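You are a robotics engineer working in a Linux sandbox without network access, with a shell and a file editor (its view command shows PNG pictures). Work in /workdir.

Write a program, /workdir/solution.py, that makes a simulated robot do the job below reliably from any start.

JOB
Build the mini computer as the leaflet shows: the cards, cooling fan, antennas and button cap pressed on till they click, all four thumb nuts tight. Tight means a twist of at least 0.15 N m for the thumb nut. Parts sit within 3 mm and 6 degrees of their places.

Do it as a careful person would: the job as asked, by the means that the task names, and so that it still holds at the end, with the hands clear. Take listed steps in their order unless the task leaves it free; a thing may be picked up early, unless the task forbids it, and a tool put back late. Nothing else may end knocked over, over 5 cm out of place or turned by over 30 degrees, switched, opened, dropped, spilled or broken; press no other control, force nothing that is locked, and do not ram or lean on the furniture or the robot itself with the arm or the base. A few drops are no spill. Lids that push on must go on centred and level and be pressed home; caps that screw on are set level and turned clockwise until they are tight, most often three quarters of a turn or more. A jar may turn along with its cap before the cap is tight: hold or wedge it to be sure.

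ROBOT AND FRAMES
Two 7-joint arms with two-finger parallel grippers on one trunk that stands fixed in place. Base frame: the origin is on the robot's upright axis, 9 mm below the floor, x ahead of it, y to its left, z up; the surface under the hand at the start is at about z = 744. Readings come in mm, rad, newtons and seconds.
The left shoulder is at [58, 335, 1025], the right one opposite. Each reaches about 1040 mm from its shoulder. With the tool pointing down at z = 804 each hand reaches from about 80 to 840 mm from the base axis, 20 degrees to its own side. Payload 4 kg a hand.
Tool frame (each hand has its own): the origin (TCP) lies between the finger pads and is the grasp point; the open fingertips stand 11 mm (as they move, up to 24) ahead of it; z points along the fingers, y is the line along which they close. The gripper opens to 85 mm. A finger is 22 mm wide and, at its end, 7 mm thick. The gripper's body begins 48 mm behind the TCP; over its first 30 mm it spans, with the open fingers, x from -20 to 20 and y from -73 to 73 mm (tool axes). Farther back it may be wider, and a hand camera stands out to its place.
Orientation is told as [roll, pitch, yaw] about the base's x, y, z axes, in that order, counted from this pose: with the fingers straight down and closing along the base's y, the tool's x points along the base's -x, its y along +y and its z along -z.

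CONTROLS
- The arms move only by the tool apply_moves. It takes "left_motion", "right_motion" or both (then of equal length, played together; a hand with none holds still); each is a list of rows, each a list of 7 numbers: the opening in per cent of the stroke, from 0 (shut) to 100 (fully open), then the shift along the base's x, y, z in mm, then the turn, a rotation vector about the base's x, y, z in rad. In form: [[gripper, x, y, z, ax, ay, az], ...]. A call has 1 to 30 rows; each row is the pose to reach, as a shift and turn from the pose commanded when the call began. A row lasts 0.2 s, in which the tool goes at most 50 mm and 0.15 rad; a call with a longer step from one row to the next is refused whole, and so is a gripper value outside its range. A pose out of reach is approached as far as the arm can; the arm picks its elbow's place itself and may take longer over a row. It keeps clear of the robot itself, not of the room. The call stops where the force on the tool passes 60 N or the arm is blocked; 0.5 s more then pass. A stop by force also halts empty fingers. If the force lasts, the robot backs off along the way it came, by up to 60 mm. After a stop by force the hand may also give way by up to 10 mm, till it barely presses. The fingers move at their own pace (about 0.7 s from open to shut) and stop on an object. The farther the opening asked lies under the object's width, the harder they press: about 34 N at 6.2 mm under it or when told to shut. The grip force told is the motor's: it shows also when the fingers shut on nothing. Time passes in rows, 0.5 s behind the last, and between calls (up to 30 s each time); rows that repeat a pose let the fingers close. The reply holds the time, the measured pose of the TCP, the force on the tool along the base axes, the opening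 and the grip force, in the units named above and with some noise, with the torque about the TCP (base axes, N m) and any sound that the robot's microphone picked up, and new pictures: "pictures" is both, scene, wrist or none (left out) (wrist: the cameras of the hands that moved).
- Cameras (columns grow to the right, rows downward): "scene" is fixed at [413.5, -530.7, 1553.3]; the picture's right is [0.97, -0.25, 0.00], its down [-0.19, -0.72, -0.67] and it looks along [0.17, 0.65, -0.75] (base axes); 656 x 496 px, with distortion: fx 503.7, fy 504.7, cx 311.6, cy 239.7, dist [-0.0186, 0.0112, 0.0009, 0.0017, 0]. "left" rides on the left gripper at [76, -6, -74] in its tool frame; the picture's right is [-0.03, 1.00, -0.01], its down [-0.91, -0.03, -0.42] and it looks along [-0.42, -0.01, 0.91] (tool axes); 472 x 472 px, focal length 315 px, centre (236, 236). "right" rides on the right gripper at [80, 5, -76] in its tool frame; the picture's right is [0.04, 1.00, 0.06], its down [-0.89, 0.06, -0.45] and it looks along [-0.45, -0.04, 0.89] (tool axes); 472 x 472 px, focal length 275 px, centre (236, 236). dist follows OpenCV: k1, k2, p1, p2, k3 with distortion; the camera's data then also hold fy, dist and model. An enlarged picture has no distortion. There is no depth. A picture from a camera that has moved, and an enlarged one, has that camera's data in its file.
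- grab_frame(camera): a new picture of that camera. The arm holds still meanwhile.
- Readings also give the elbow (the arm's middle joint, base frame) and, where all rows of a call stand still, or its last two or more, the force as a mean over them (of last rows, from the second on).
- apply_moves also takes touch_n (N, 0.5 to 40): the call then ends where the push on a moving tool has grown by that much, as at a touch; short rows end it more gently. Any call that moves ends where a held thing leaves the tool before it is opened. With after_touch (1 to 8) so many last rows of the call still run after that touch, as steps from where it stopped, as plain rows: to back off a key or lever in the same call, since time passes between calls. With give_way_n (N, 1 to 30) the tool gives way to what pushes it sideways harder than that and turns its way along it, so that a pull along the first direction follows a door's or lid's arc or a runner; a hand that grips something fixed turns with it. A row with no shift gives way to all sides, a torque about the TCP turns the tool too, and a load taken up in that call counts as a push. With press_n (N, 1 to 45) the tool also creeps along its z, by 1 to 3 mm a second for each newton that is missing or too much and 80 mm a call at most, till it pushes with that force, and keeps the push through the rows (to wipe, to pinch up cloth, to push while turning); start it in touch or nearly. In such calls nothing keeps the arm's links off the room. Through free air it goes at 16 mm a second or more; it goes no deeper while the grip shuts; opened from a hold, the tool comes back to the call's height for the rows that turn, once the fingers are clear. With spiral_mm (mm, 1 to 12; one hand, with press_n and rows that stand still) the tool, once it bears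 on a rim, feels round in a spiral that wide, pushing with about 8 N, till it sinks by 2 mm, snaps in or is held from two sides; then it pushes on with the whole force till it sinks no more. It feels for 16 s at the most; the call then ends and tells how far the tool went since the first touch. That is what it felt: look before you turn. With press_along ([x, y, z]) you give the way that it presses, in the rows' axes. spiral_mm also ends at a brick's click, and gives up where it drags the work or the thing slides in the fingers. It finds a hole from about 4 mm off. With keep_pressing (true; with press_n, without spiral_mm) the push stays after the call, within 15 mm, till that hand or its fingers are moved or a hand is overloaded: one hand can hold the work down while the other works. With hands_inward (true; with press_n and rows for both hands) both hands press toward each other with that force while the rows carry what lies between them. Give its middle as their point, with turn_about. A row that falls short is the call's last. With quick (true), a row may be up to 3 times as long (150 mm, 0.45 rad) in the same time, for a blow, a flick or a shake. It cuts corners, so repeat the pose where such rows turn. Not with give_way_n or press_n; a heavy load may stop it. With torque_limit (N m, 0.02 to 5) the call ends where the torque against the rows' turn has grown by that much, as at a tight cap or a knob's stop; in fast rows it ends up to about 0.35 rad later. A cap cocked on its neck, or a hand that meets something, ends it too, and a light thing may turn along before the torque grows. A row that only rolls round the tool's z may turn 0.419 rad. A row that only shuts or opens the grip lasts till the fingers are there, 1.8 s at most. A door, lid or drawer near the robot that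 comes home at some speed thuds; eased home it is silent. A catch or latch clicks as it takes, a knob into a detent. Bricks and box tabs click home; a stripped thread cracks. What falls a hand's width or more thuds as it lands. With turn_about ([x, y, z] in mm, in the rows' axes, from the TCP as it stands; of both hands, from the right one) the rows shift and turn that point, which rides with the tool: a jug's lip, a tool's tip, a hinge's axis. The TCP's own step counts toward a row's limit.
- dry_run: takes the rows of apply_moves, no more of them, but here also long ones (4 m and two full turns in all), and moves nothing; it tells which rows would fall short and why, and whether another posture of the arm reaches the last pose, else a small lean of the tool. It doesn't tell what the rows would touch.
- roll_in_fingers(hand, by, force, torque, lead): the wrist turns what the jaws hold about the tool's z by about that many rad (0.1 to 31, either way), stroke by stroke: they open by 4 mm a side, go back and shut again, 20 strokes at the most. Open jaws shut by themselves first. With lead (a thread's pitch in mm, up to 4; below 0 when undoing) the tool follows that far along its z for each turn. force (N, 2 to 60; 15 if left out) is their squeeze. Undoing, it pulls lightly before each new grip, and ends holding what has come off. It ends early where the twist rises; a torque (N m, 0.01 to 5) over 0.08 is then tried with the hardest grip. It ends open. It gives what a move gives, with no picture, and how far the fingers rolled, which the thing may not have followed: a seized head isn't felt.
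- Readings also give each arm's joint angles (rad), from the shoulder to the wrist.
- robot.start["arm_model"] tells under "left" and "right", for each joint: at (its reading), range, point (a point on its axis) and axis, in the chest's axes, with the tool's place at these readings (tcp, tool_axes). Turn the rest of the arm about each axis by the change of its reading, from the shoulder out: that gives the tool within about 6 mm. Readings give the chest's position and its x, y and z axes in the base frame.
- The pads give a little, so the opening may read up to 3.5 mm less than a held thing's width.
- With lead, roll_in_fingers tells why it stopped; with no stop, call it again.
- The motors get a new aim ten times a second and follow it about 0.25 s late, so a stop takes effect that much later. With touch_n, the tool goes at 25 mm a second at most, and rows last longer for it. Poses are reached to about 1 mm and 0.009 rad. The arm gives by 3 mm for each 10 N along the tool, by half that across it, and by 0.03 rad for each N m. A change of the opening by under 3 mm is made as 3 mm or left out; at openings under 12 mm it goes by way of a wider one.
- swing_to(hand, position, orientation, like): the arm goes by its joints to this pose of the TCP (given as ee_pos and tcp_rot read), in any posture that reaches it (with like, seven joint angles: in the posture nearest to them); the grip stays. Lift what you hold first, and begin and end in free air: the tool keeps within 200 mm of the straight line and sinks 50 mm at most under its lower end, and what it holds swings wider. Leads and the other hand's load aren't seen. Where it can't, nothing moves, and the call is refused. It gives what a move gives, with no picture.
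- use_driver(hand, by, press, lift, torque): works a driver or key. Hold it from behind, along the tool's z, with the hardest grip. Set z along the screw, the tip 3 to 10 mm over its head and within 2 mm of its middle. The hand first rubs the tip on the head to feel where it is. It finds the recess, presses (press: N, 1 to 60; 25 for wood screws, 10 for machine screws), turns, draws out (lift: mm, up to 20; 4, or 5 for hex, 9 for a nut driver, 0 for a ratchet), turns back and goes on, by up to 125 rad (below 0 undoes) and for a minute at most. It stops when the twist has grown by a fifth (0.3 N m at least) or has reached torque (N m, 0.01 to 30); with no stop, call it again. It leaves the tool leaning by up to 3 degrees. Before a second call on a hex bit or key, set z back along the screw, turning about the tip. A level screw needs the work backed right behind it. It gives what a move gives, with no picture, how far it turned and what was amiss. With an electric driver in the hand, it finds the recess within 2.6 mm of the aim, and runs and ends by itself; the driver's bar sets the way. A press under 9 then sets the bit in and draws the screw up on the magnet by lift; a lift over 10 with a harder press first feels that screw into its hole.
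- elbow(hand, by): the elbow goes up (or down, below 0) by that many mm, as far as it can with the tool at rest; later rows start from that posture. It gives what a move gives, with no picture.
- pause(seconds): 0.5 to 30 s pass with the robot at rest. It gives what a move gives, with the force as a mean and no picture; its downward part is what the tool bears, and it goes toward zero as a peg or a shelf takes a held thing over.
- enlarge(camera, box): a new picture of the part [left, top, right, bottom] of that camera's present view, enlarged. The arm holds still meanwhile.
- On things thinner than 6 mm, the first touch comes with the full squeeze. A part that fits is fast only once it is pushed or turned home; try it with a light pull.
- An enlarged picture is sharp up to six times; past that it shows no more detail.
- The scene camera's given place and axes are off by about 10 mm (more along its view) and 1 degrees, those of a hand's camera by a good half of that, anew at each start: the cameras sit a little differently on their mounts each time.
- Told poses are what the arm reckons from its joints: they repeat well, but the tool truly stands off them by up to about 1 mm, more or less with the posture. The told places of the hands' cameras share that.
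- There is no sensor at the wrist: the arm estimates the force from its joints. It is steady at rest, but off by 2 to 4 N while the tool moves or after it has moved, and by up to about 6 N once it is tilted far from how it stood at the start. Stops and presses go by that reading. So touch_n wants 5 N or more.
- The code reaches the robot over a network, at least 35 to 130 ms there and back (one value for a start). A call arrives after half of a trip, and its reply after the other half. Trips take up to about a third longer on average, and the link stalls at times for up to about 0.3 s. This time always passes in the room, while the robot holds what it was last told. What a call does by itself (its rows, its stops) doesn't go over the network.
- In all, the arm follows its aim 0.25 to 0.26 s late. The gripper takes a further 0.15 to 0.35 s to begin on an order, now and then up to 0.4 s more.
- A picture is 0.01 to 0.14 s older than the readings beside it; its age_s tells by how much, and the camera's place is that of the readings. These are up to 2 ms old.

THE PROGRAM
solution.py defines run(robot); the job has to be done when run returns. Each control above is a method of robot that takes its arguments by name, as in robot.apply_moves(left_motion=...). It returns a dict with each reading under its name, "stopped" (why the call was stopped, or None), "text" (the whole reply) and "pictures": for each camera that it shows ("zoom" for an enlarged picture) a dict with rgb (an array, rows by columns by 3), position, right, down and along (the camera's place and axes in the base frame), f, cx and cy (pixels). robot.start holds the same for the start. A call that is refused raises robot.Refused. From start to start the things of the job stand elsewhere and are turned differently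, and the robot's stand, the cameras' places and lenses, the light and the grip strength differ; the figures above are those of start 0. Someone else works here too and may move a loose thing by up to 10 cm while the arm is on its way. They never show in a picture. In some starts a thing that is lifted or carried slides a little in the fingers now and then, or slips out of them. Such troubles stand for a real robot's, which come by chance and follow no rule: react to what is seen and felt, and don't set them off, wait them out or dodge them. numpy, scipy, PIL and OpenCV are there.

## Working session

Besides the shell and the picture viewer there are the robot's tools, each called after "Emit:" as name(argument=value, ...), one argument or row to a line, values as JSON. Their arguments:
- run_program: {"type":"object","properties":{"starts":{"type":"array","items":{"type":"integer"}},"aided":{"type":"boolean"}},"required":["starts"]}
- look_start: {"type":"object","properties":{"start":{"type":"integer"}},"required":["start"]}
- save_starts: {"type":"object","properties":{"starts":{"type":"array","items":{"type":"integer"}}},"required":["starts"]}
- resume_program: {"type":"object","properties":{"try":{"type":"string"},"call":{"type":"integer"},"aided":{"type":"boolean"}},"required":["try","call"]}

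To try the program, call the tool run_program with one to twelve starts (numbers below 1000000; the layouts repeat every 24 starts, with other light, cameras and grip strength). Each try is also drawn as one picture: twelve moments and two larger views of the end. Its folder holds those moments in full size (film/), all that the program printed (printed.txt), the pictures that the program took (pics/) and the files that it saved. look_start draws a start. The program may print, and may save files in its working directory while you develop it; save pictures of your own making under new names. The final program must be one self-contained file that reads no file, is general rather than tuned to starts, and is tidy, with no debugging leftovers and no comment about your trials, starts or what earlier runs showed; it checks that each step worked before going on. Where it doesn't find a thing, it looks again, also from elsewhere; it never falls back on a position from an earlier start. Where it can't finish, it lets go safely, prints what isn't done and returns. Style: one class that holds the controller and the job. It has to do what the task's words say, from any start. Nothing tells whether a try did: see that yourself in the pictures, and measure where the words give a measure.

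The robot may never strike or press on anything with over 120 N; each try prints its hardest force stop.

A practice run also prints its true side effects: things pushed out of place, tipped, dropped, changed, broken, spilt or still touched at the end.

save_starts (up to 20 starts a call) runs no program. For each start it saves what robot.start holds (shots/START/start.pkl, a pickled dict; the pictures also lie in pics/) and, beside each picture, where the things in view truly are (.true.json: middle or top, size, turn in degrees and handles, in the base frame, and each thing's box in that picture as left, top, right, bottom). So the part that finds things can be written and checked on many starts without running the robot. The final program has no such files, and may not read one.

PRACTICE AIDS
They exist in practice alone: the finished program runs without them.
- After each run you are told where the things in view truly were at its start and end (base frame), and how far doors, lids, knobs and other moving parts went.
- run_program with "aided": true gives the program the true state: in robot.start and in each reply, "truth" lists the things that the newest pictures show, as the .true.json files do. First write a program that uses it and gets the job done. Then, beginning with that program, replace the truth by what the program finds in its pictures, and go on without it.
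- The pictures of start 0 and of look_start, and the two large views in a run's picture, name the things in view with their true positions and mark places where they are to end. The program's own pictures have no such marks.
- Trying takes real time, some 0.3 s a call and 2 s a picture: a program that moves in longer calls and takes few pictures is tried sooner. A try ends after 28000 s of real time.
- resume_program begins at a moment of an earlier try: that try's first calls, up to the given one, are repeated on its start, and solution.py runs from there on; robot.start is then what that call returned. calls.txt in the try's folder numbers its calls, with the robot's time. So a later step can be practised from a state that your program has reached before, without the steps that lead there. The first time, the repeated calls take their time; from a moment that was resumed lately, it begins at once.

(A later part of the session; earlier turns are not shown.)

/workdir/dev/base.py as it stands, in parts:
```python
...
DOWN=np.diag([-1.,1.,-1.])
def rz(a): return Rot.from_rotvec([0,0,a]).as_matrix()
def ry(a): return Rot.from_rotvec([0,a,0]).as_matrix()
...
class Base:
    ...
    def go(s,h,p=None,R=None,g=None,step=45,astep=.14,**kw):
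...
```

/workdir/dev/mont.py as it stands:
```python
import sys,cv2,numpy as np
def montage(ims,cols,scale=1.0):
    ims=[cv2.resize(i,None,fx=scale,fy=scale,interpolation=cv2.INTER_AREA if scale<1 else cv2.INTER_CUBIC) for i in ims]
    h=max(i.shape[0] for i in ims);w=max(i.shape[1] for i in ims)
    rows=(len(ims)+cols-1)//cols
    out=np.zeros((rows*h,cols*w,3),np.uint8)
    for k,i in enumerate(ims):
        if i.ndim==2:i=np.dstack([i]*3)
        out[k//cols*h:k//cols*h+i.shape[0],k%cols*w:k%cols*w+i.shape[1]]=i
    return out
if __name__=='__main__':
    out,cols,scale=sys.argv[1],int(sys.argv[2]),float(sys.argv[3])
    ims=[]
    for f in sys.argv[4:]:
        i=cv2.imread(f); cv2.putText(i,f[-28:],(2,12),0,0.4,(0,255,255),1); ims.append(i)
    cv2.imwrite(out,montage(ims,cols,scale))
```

```bash
cd /workdir; ls runs/003_start0 runs/003_start0/*/; cut -c1-400 runs/003_start0/printed.txt | head -70; cat runs/003_start0/calls.txt; P=runs/003_start0/pics; python3 dev/mont.py view/a.png 3 1 $(ls $P/*.png | head -12)
```

```text
runs/003_start0:
calls.txt
film
film.png
pics
printed.txt
solution.py

runs/003_start0/film/:
00_0s.png
01_0s.png
02_9s.png
03_9s.png
04_9s.png
05_9s.png
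06_9s.png
07_9s.png
08_9s.png
09_9s.png
10_9s.png
11_9s.png

runs/003_start0/pics/:
000_left.json
000_left.png
000_right.json
000_right.png
000_scene.json
000_scene.png
002_left.json
002_left.png
003_zoom.json
003_zoom.png
004_zoom.json
004_zoom.png
005_zoom.json
005_zoom.png
006_zoom.json
006_zoom.png
010_scene.json
010_scene.png
011_zoom.json
011_zoom.png
012_zoom.json
012_zoom.png
013_zoom.json
013_zoom.png
014_zoom.json
014_zoom.png
015_zoom.json
015_zoom.png
['Refused', 'start']
t: 1.4
left_ee_pos: [640.1, 169.7, 960.3]
left_tcp_rot: [0.0, -0.492, 0.002]
left_force: [1.2, 0.7, 2.0]
left_torque: [-0.01, 0.4, -0.08]
left_grip_width: 85.1
left_finger_force: 0.1
left_joint angles: [-0.211, 0.668, -0.93, 1.618, 1.061, 0.876, 2.019]
left_elbow: [310.0, 392.0, 1357.9]
right_ee_pos: [449.8, -94.7, 1103.9]
right_tcp_rot: [0.0, -0.001, 0.0]
right_force: [-0.7, -0.3, -0.2]
right_torque: [0.12, -0.09, 0.02]
right_grip_width: 85.1
right_finger_force: 0.0
right_joint angles: [0.305, 0.368, -0.368, 1.244, 0.129, 1.552, 2.489]
right_elbow: [204.1, -291.0, 1418.0]
left joints allow a turn about the tool's z of: [1.047, -6.283]
chest position: [0.0, 0.1, 1024.8]
chest axes: [[1.0, -0.0001, 0.0], [0.0001, 1.0, 0.0], [0.0, 0.0, 1.0]]
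dict_keys(['stopped', 'text', 't', 'left_ee_pos', 'left_tcp_rot', 'left_force', 'left_torque', 'left_grip_width', 'left_finger_force', 'left_joint angles', 'left_elbow', 'right_ee_pos', 'right_tcp_rot', 'right_force', 'right_torque', 'right_grip_width', 'right_finger_force', 'right_joint angles', 'right_elbow', "left joints allow a turn about the tool's z of", 'chest position', 'chest axes', 'trut
taken
dict_keys(['stopped', 'text', 'taken', 'truth', 'pictures'])
2.25 times; it has an f, cx and cy of its own
{'position': array([536.7, 163.8, 988.8]), 'right': array([0.0241, 0.9995, 0.0204]), 'down': array([ 0.597 , -0.0307,  0.8017]), 'along': array([ 0.8019, -0.0072, -0.5974]), 'f': 707.9, 'cx': 395.6, 'cy': 395.6, 'age_s': 0.1, 'rgb': (472, 472, 3)}
2.25 times; it has an f, cx and cy of its own
{'position': array([537. , 164.8, 988.6]), 'right': array([0.0233, 0.9995, 0.0201]), 'down': array([ 0.5961, -0.03  ,  0.8024]), 'along': array([ 0.8027, -0.0067, -0.5964]), 'f': 707.9, 'cx': 80.9, 'cy': 395.6, 'age_s': 0.097, 'rgb': (472, 472, 3)}
2.25 times; it has an f, cx and cy of its own
{'position': array([537. , 165.1, 988.7]), 'right': array([0.0232, 0.9995, 0.0201]), 'down': array([ 0.5958, -0.03  ,  0.8026]), 'along': array([ 0.8028, -0.0066, -0.5962]), 'f': 707.9, 'cx': 395.6, 'cy': 80.9, 'age_s': 0.107, 'rgb': (472, 472, 3)}
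2.25 times; it has an f, cx and cy of its own
{'position': array([537. , 165.1, 988.7]), 'right': array([0.0234, 0.9995, 0.02  ]), 'down': array([ 0.5957, -0.03  ,  0.8026]), 'along': array([ 0.8029, -0.0069, -0.5961]), 'f': 707.9, 'cx': 80.9, 'cy': 80.9, 'age_s': 0.117, 'rgb': (472, 472, 3)}
[{'name': 'base plate', 'centre': [429.0, 185.0, 784.0], 'size': [171.0, 141.0, 81.0], 'yaw': -151.0, 'tilt': 0, 'foot_top_z': [744.0, 824.0]}, {'name': 'main board', 'centre': [664.0, 364.0, 754.0], 'size': [163.0, 133.0, 20.0], 'yaw': -76.0, 'tilt': 0, 'foot_top_z': [744.0, 764.0]}, {'name': 'processor', 'centre': [683.0, -127.0, 762.0], 'size': [34.0, 34.0, 5.0], 'yaw': 105.0, 'tilt': 0, 'foot_
{'position': array([ 413.5, -530.7, 1553.3]), 'right': array([ 0.9685, -0.2489,  0.    ]), 'down': array([-0.1855, -0.7218, -0.6668]), 'along': array([ 0.1659,  0.6458, -0.7452]), 'f': 1145.0, 'cx': 23.9, 'cy': 478.2, 'age_s': 0.101, 'rgb': (502, 656, 3)}
{'position': array([ 413.5, -530.7, 1553.3]), 'right': array([ 0.9685, -0.2489,  0.    ]), 'down': array([-0.1855, -0.7218, -0.6668]), 'along': array([ 0.1659,  0.6458, -0.7452]), 'f': 2286.4, 'cx': -96.7, 'cy': 908.2, 'age_s': 0.098, 'rgb': (502, 656, 3)}
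{'position': array([ 413.5, -530.7, 1553.3]), 'right': array([ 0.9685, -0.2489,  0.    ]), 'down': array([-0.1855, -0.7218, -0.6668]), 'along': array([ 0.1659,  0.6458, -0.7452]), 'f': 2288.2, 'cx': -415.5, 'cy': 727.1, 'age_s': 0.108, 'rgb': (502, 656, 3)}
{'position': array([ 413.5, -530.7, 1553.3]), 'right': array([ 0.9685, -0.2489,  0.    ]), 'down': array([-0.1855, -0.7218, -0.6668]), 'along': array([ 0.1659,  0.6458, -0.7452]), 'f': 2295.4, 'cx': -98.0, 'cy': 545.5, 'age_s': 0.115, 'rgb': (502, 656, 3)}
{'position': array([ 413.5, -530.7, 1553.3]), 'right': array([ 0.9685, -0.2489,  0.    ]), 'down': array([-0.1855, -0.7218, -0.6668]), 'along': array([ 0.1659,  0.6458, -0.7452]), 'f': 2295.4, 'cx': -326.0, 'cy': 409.3, 'age_s': 0.102, 'rgb': (502, 656, 3)}
1 1.4 s apply_moves
2 1.5 s grab_frame
3 1.7 s enlarge
4 1.8 s enlarge
5 1.9 s enlarge
6 2.0 s enlarge
7 4.8 s apply_moves
8 8.6 s apply_moves
9 8.8 s grab_frame
10 8.9 s enlarge
11 9.0 s enlarge
12 9.1 s enlarge
13 9.3 s enlarge
14 9.4 s enlarge
```

View /workdir/view/a.png

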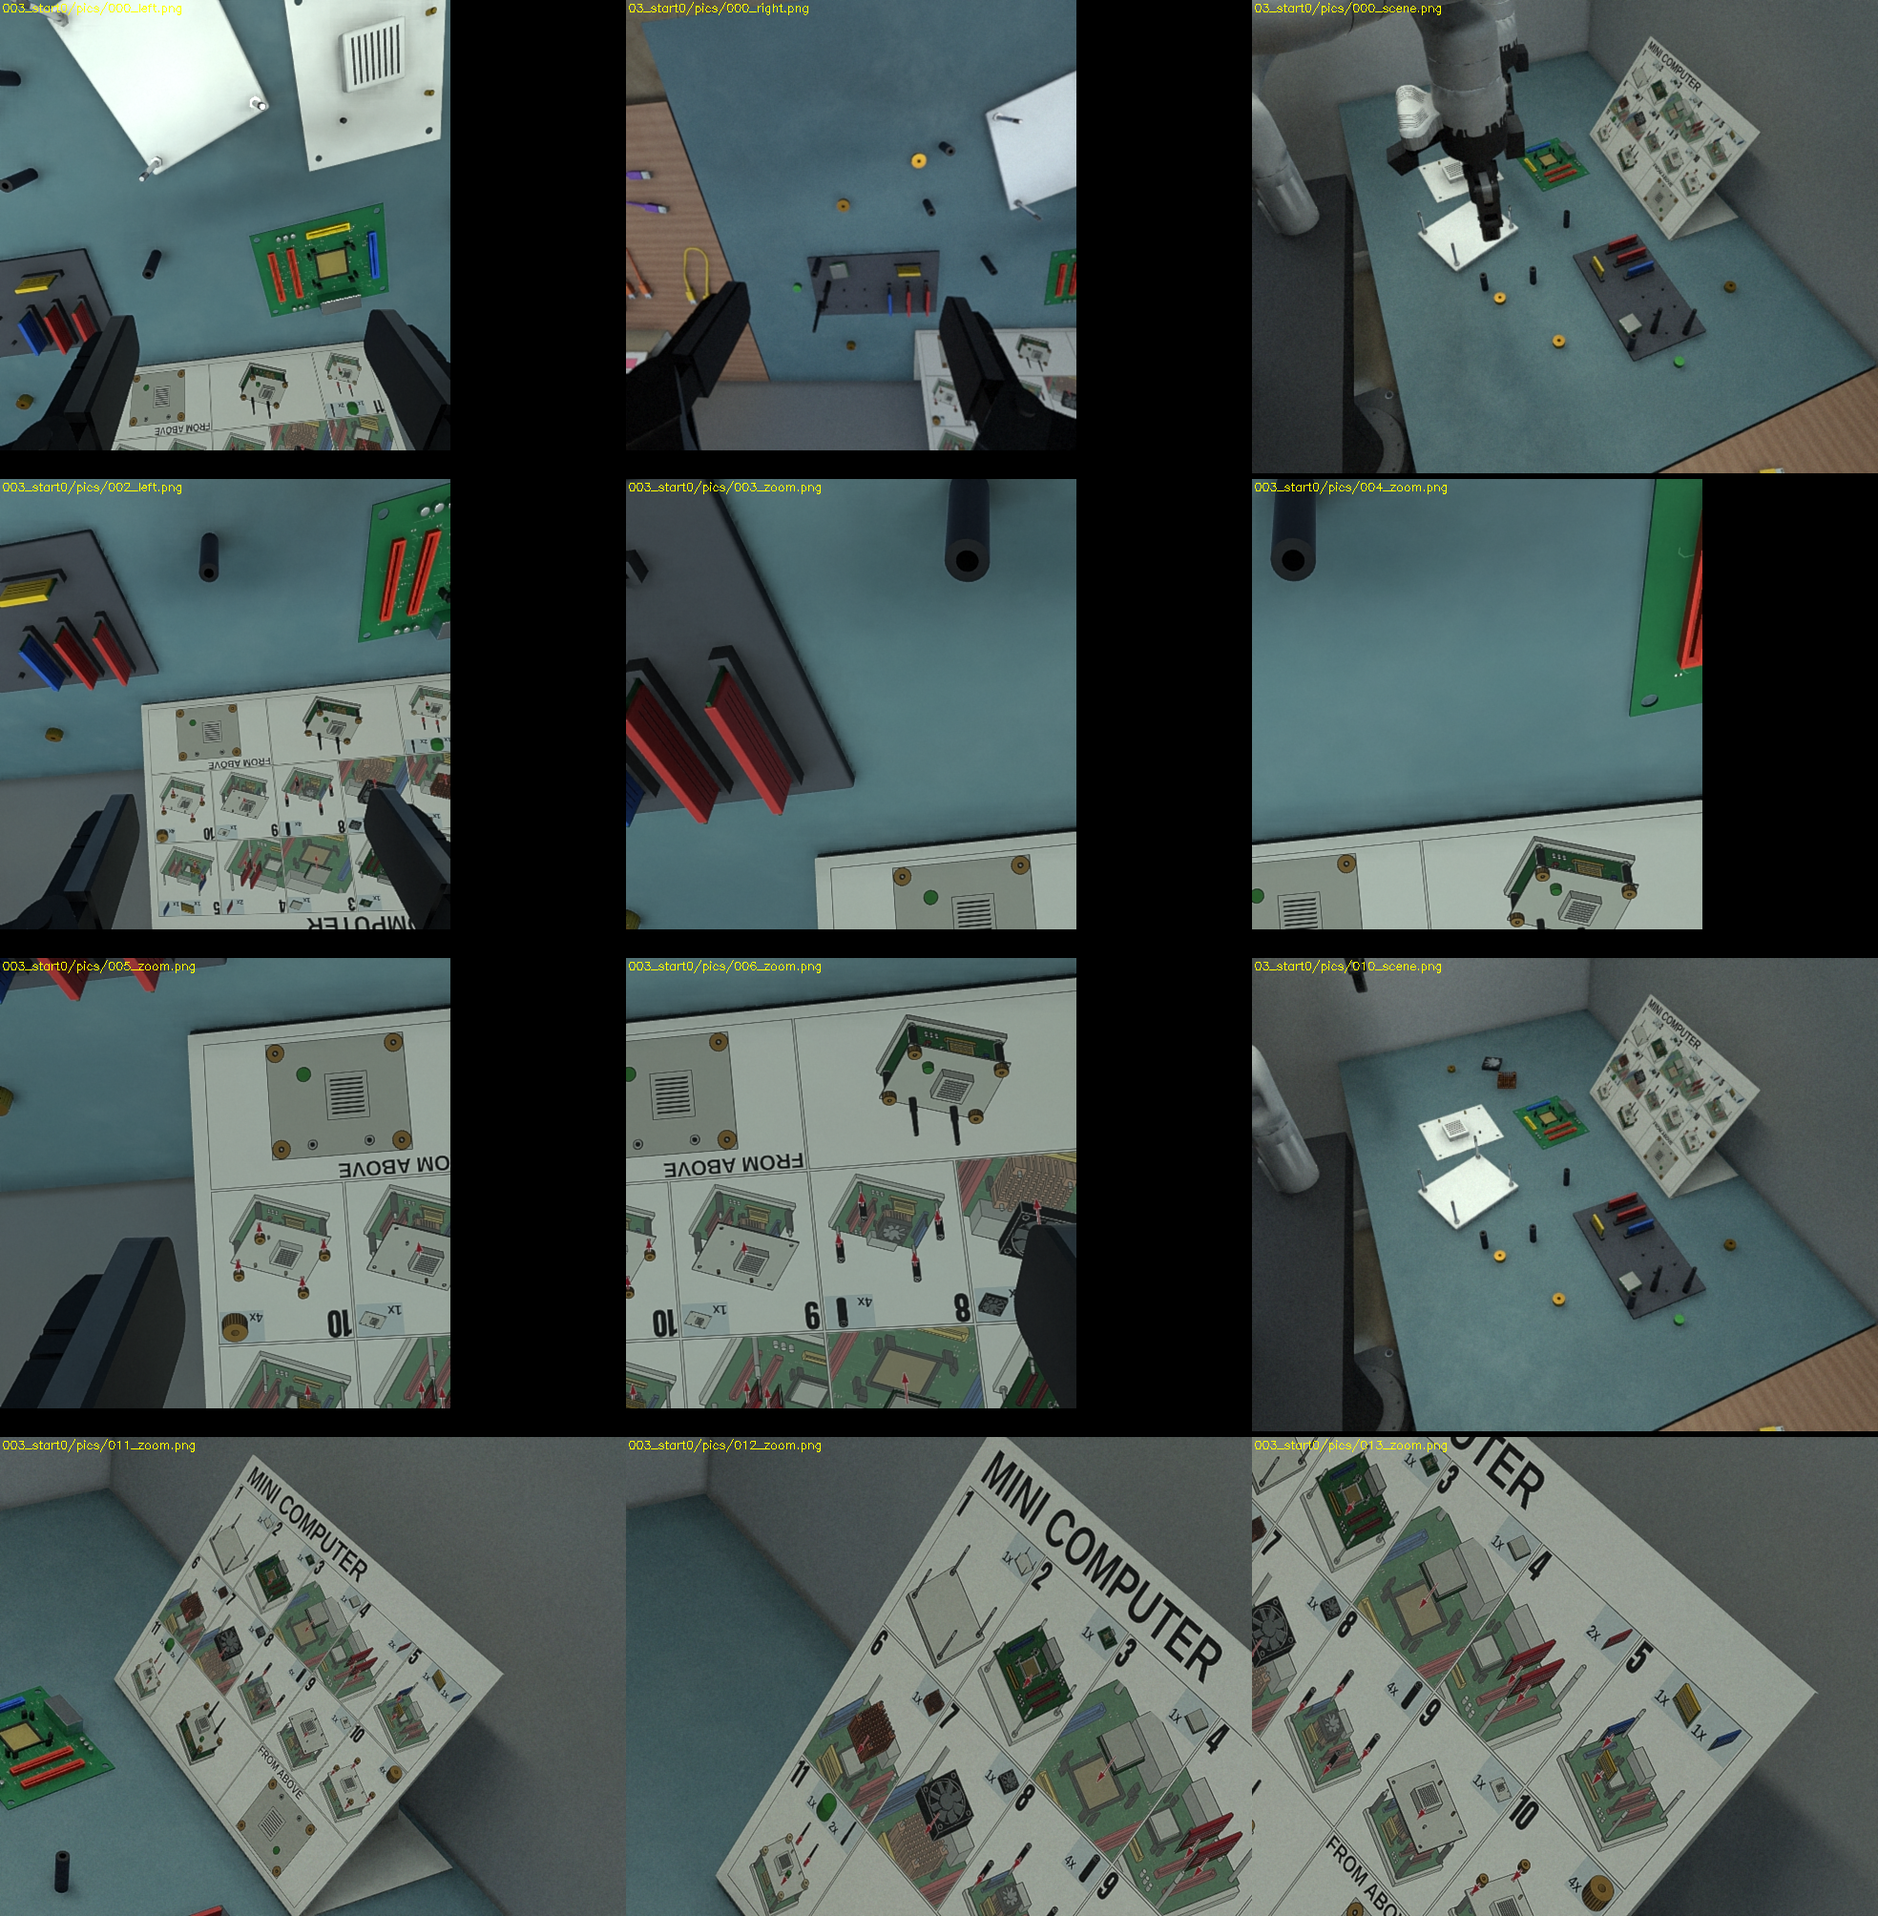

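```bash
cd /workdir; cat >> dev/base.py <<'E'
    def cam(s,h):
        return s.r.grab_frame(camera=h)['pictures'][h]
    def zoom(s,h,pic,P,half):
        d=np.array(P,float)-pic['position']; z=d@pic['along']
        u=pic['cx']+pic['f']*(d@pic['right'])/z; v=pic['cy']+pic['f']*(d@pic['down'])/z
        k=max(40,half*pic['f']/z)
        u=np.clip(u,k,472-k);v=np.clip(v,k,472-k)
        return s.r.enlarge(camera=h,box=[int(u-k),int(v-k),int(u+k),int(v+k)])['pictures']['zoom']
E
cat dev/base.py > solution.py; cat >> solution.py <<'E'
def run(robot):
    b=Base(robot)
    r=b.go('left',[640,240,1000],ry(-.85)); robot.pause(seconds=1)
    b.cam('left')
    for y in range(90,330,78):
      for x in range(60,400,78):
        r=robot.enlarge(camera='left',box=[x,y,x+80,y+80])
    def view(h,P,half,dist=200,yaw=0,pitch=0,more=()):
        # camera looks at P
        R=rz(yaw)@ry(pitch)
        al=R@DOWN@np.array([-.43,0,.9]); c=np.array(P)-al*dist
        t=c-R@DOWN@np.array([78,0,-75])
        b.go(h,[t[0],t[1],max(t[2],950)],R); b.go(h,t,R); robot.pause(seconds=.5)
        pic=b.cam(h); b.zoom(h,pic,P,half)
        for Q,hh in more: b.zoom(h,pic,Q,hh)
        b.go(h,[t[0],t[1],max(t[2],950)],R)
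    view('left',[664,364,754],105,220,pitch=.44,more=[([664,364,754],40),([664,320,754],40),([620,364,754],40),([664,410,754],40)])
    view('left',[664,364,754],105,220,pitch=-.3,more=[([664,364,754],40),([664,320,754],40),([620,364,754],40),([664,410,754],40)])
    view('left',[591,548,757],40,200,pitch=.44,more=[([567,640,750],40)])
    view('left',[591,548,757],40,200,pitch=-.4,more=[([567,640,750],40)])
    view('left',[440,385,753],110,220,pitch=.44)
    view('left',[440,385,753],110,220,pitch=-.3,more=[([440,385,753],40),([440,440,753],40),([490,350,753],40)])
    view('left',[429,185,784],130,220,pitch=-.3,more=[([466,272,784],50),([466,272,820],20)])
    b.go('left',[300,500,1100],np.eye(3))
    view('right',[715,-60,760],160,300,pitch=.44,more=[([683,-127,762],30),([715,10,762],80),([750,-160,790],60)])
    view('right',[715,-60,760],160,250,pitch=-.4,more=[([683,-127,762],30),([715,10,762],80),([750,-160,790],60),([665,6,767],30),([720,-240,750],30)])
    view('right',[547,-122,750],30,180,pitch=-.3)
E
```

```text
(no output)
```

Emit:
run_program(
  starts=[0],
  aided=true,
)

```text
start 0: the program ran to its end; ended at 76 s after 107 calls; force stops 0; side effects: none; picture: runs/004_start0/film.png
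truly, at the start (base frame, mm): base plate middle [429.0, 185.0, 784.0], turned -151.0 degrees; main board middle [664.0, 364.0, 754.0], turned -76.0 degrees; processor middle [683.0, -127.0, 762.0], turned 105.0 degrees; top plate middle [440.0, 385.0, 753.0], turned 13.0 degrees; spacer middle [668.0, -169.0, 775.0], turned -129.0 degrees; spacer middle [535.0, 23.0, 767.0], turned 59.0 degrees; spacer middle [643.0, 151.0, 767.0], turned 85.0 degrees; spacer middle [438.0, 33.0, 767.0], turned -153.0 degrees; memory stick middle [735.0, 52.0, 767.0], turned -82.0 degrees; memory stick middle [740.0, 16.0, 767.0], turned -82.0 degrees; storage card middle [745.0, -21.0, 767.0], turned -82.0 degrees; network card middle [665.0, 6.0, 767.0], turned 98.0 degrees; thumb nut middle [547.0, -122.0, 750.0], turned 27.0 degrees; thumb nut middle [462.0, -3.0, 750.0], turned 106.0 degrees; thumb nut middle [910.0, -95.0, 750.0], turned -175.0 degrees; antenna middle [778.0, -166.0, 792.0], turned -122.0 degrees
truly, at the end (base frame, mm): base plate middle [429.0, 185.0, 784.0], turned -151.0 degrees; main board middle [664.0, 364.0, 754.0], turned -76.0 degrees; processor middle [683.0, -127.0, 762.0], turned 105.0 degrees; heat sink middle [591.0, 548.0, 757.0], turned -105.0 degrees; top plate middle [440.0, 385.0, 753.0], turned 13.0 degrees; spacer middle [668.0, -169.0, 775.0], turned -129.0 degrees; spacer middle [535.0, 23.0, 767.0], turned 59.0 degrees; spacer middle [643.0, 151.0, 767.0], turned 85.0 degrees; spacer middle [438.0, 33.0, 767.0], turned -153.0 degrees; memory stick middle [735.0, 52.0, 767.0], turned -82.0 degrees; memory stick middle [740.0, 16.0, 767.0], turned -82.0 degrees; storage card middle [745.0, -21.0, 767.0], turned -82.0 degrees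; network card middle [665.0, 6.0, 767.0], turned 98.0 degrees; cooling fan middle [567.0, 640.0, 750.0], turned -114.0 degrees; thumb nut middle [547.0, -122.0, 750.0], turned 27.0 degrees; thumb nut middle [462.0, -3.0, 750.0], turned 106.0 degrees
```

```bash
cd /workdir; cat > dev/util.py <<'E'
import json,cv2,glob,os,sys,numpy as np,pickle
sys.path.insert(0,'/workdir/dev')
from mont import montage
def load(f):
    j=json.load(open(f[:-4]+'.json'))
    for k in('position','right','down','along','dist'):
        if k in j:j[k]=np.array(j[k],float)
    j['rgb']=cv2.imread(f)[:,:,::-1].copy(); j['file']=f
    return j
def proj(p,P):
    d=np.asarray(P,float)-p['position'];z=d@p['along']
    return np.stack([p['cx']+p['f']*(d@p['right'])/z,p['cy']+p.get('fy',p['f'])*(d@p['down'])/z],-1)
def save(f,rgb): cv2.imwrite(f,np.ascontiguousarray(rgb[:,:,::-1]) if rgb.ndim==3 else rgb)
E
ls runs/004_start0/pics/*.png | xargs -n1 basename | tr '\n' ' '; python3 - <<'E'
import sys; sys.path.insert(0,'dev')
from util import *
fs=sorted(glob.glob('runs/004_start0/pics/*zoom.png'))[:20]
S=5.0
out=np.zeros((int(330*S),int(400*S),3),np.uint8)
for f in fs:
    p=load(f); k=315*S/p['f']
    M=np.array([[k,0,(236-60)*S-k*p['cx']],[0,k,(236-90)*S-k*p['cy']]])
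    w=cv2.warpAffine(p['rgb'],M,out.shape[1::-1]); m=w.sum(2)>0; m=cv2.erode(m.astype(np.uint8),np.ones((3,3)))>0; out[m]=w[m]
save('view/a.png',out[::-1,::-1])
E
```

```text
000_left.png 000_right.png 000_scene.png 003_left.png 004_zoom.png 005_zoom.png 006_zoom.png 007_zoom.png 008_zoom.png 009_zoom.png 010_zoom.png 011_zoom.png 013_zoom.png 014_zoom.png 015_zoom.png 016_zoom.png 017_zoom.png 018_zoom.png 019_zoom.png 020_zoom.png 021_zoom.png 022_zoom.png 023_zoom.png 024_zoom.png 029_left.png 030_zoom.png 031_zoom.png 032_zoom.png 033_zoom.png 034_zoom.png 040_left.png 041_zoom.png 042_zoom.png 043_zoom.png 044_zoom.png 045_zoom.png 051_left.png 052_zoom.png 053_zoom.png 060_left.png 061_zoom.png 062_zoom.png 068_left.png 069_zoom.png 075_left.png 076_zoom.png 077_zoom.png 078_zoom.png 079_zoom.png 085_left.png 086_zoom.png 087_zoom.png 089_zoom.png 096_right.png 097_zoom.png 098_zoom.png 099_zoom.png 100_zoom.png 106_right.png 107_zoom.png 108_zoom.png 109_zoom.png 110_zoom.png 111_zoom.png 112_zoom.png 118_right.png 119_zoom.png 
```

View /workdir/view/a.png

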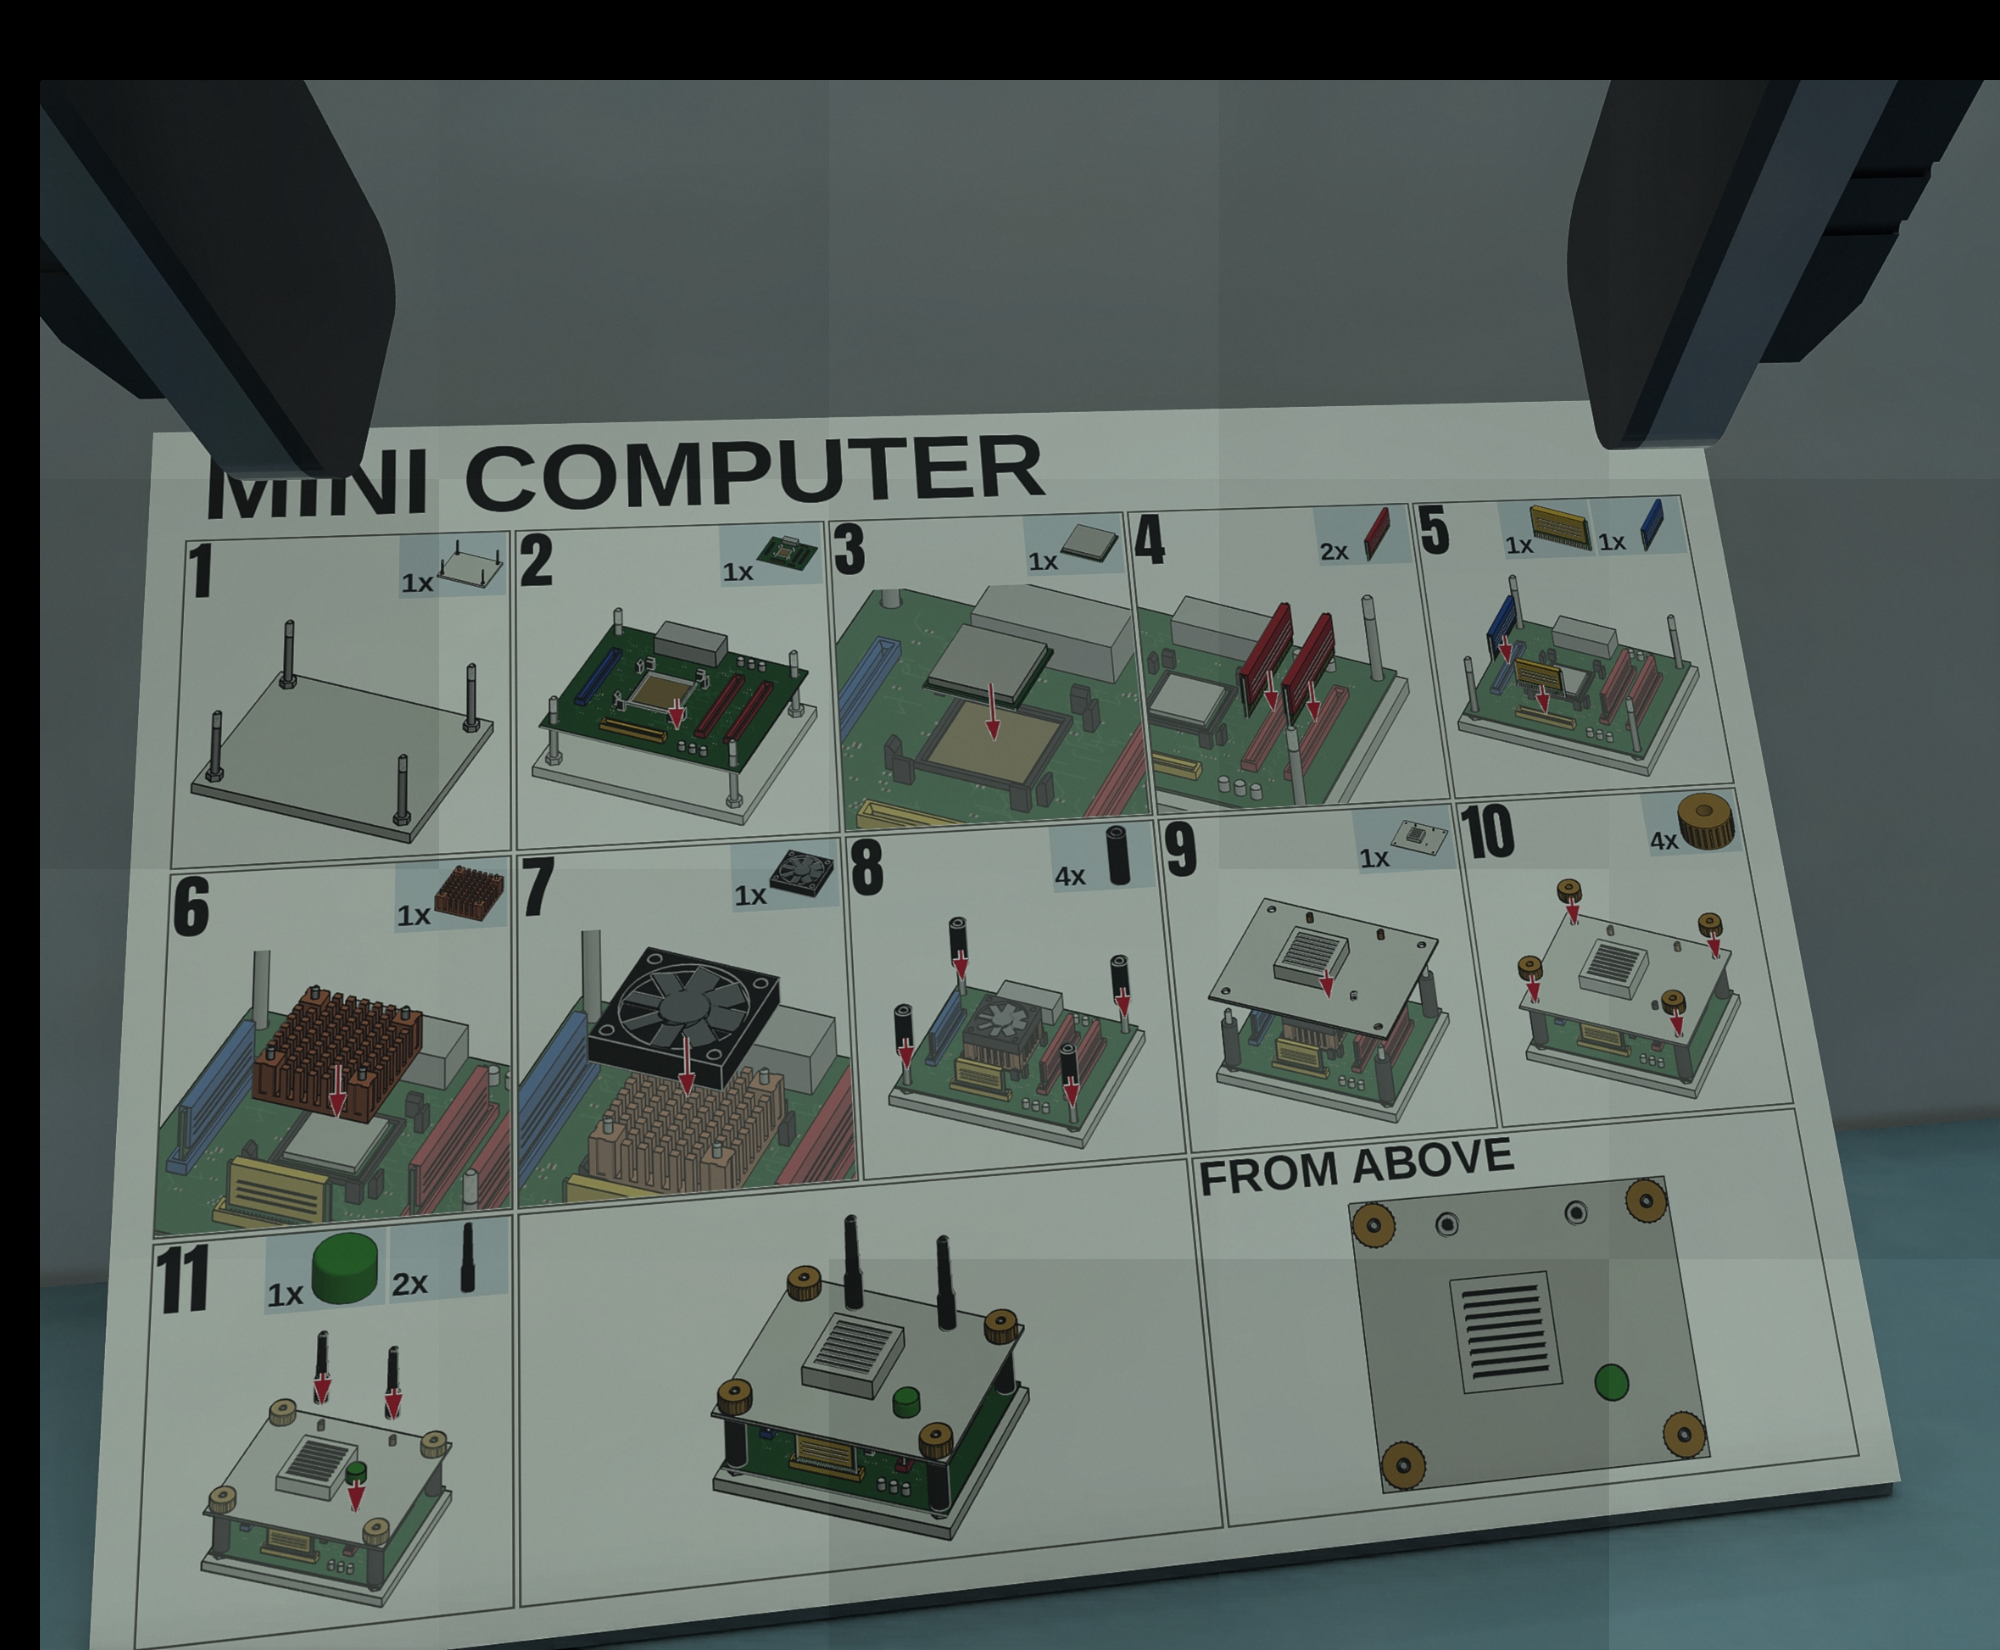

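```bash
cd /workdir; P=runs/004_start0/pics; python3 dev/mont.py view/a.png 4 1 $P/{030,031,032,033,041,042,043,044,052,053,061,062}_zoom.png; python3 dev/mont.py view/b.png 4 1 $P/{069,076,078,079,086,087,089,097,098,099,100,108,109,110,111,119}_zoom.png
```

```text
(no output)
```

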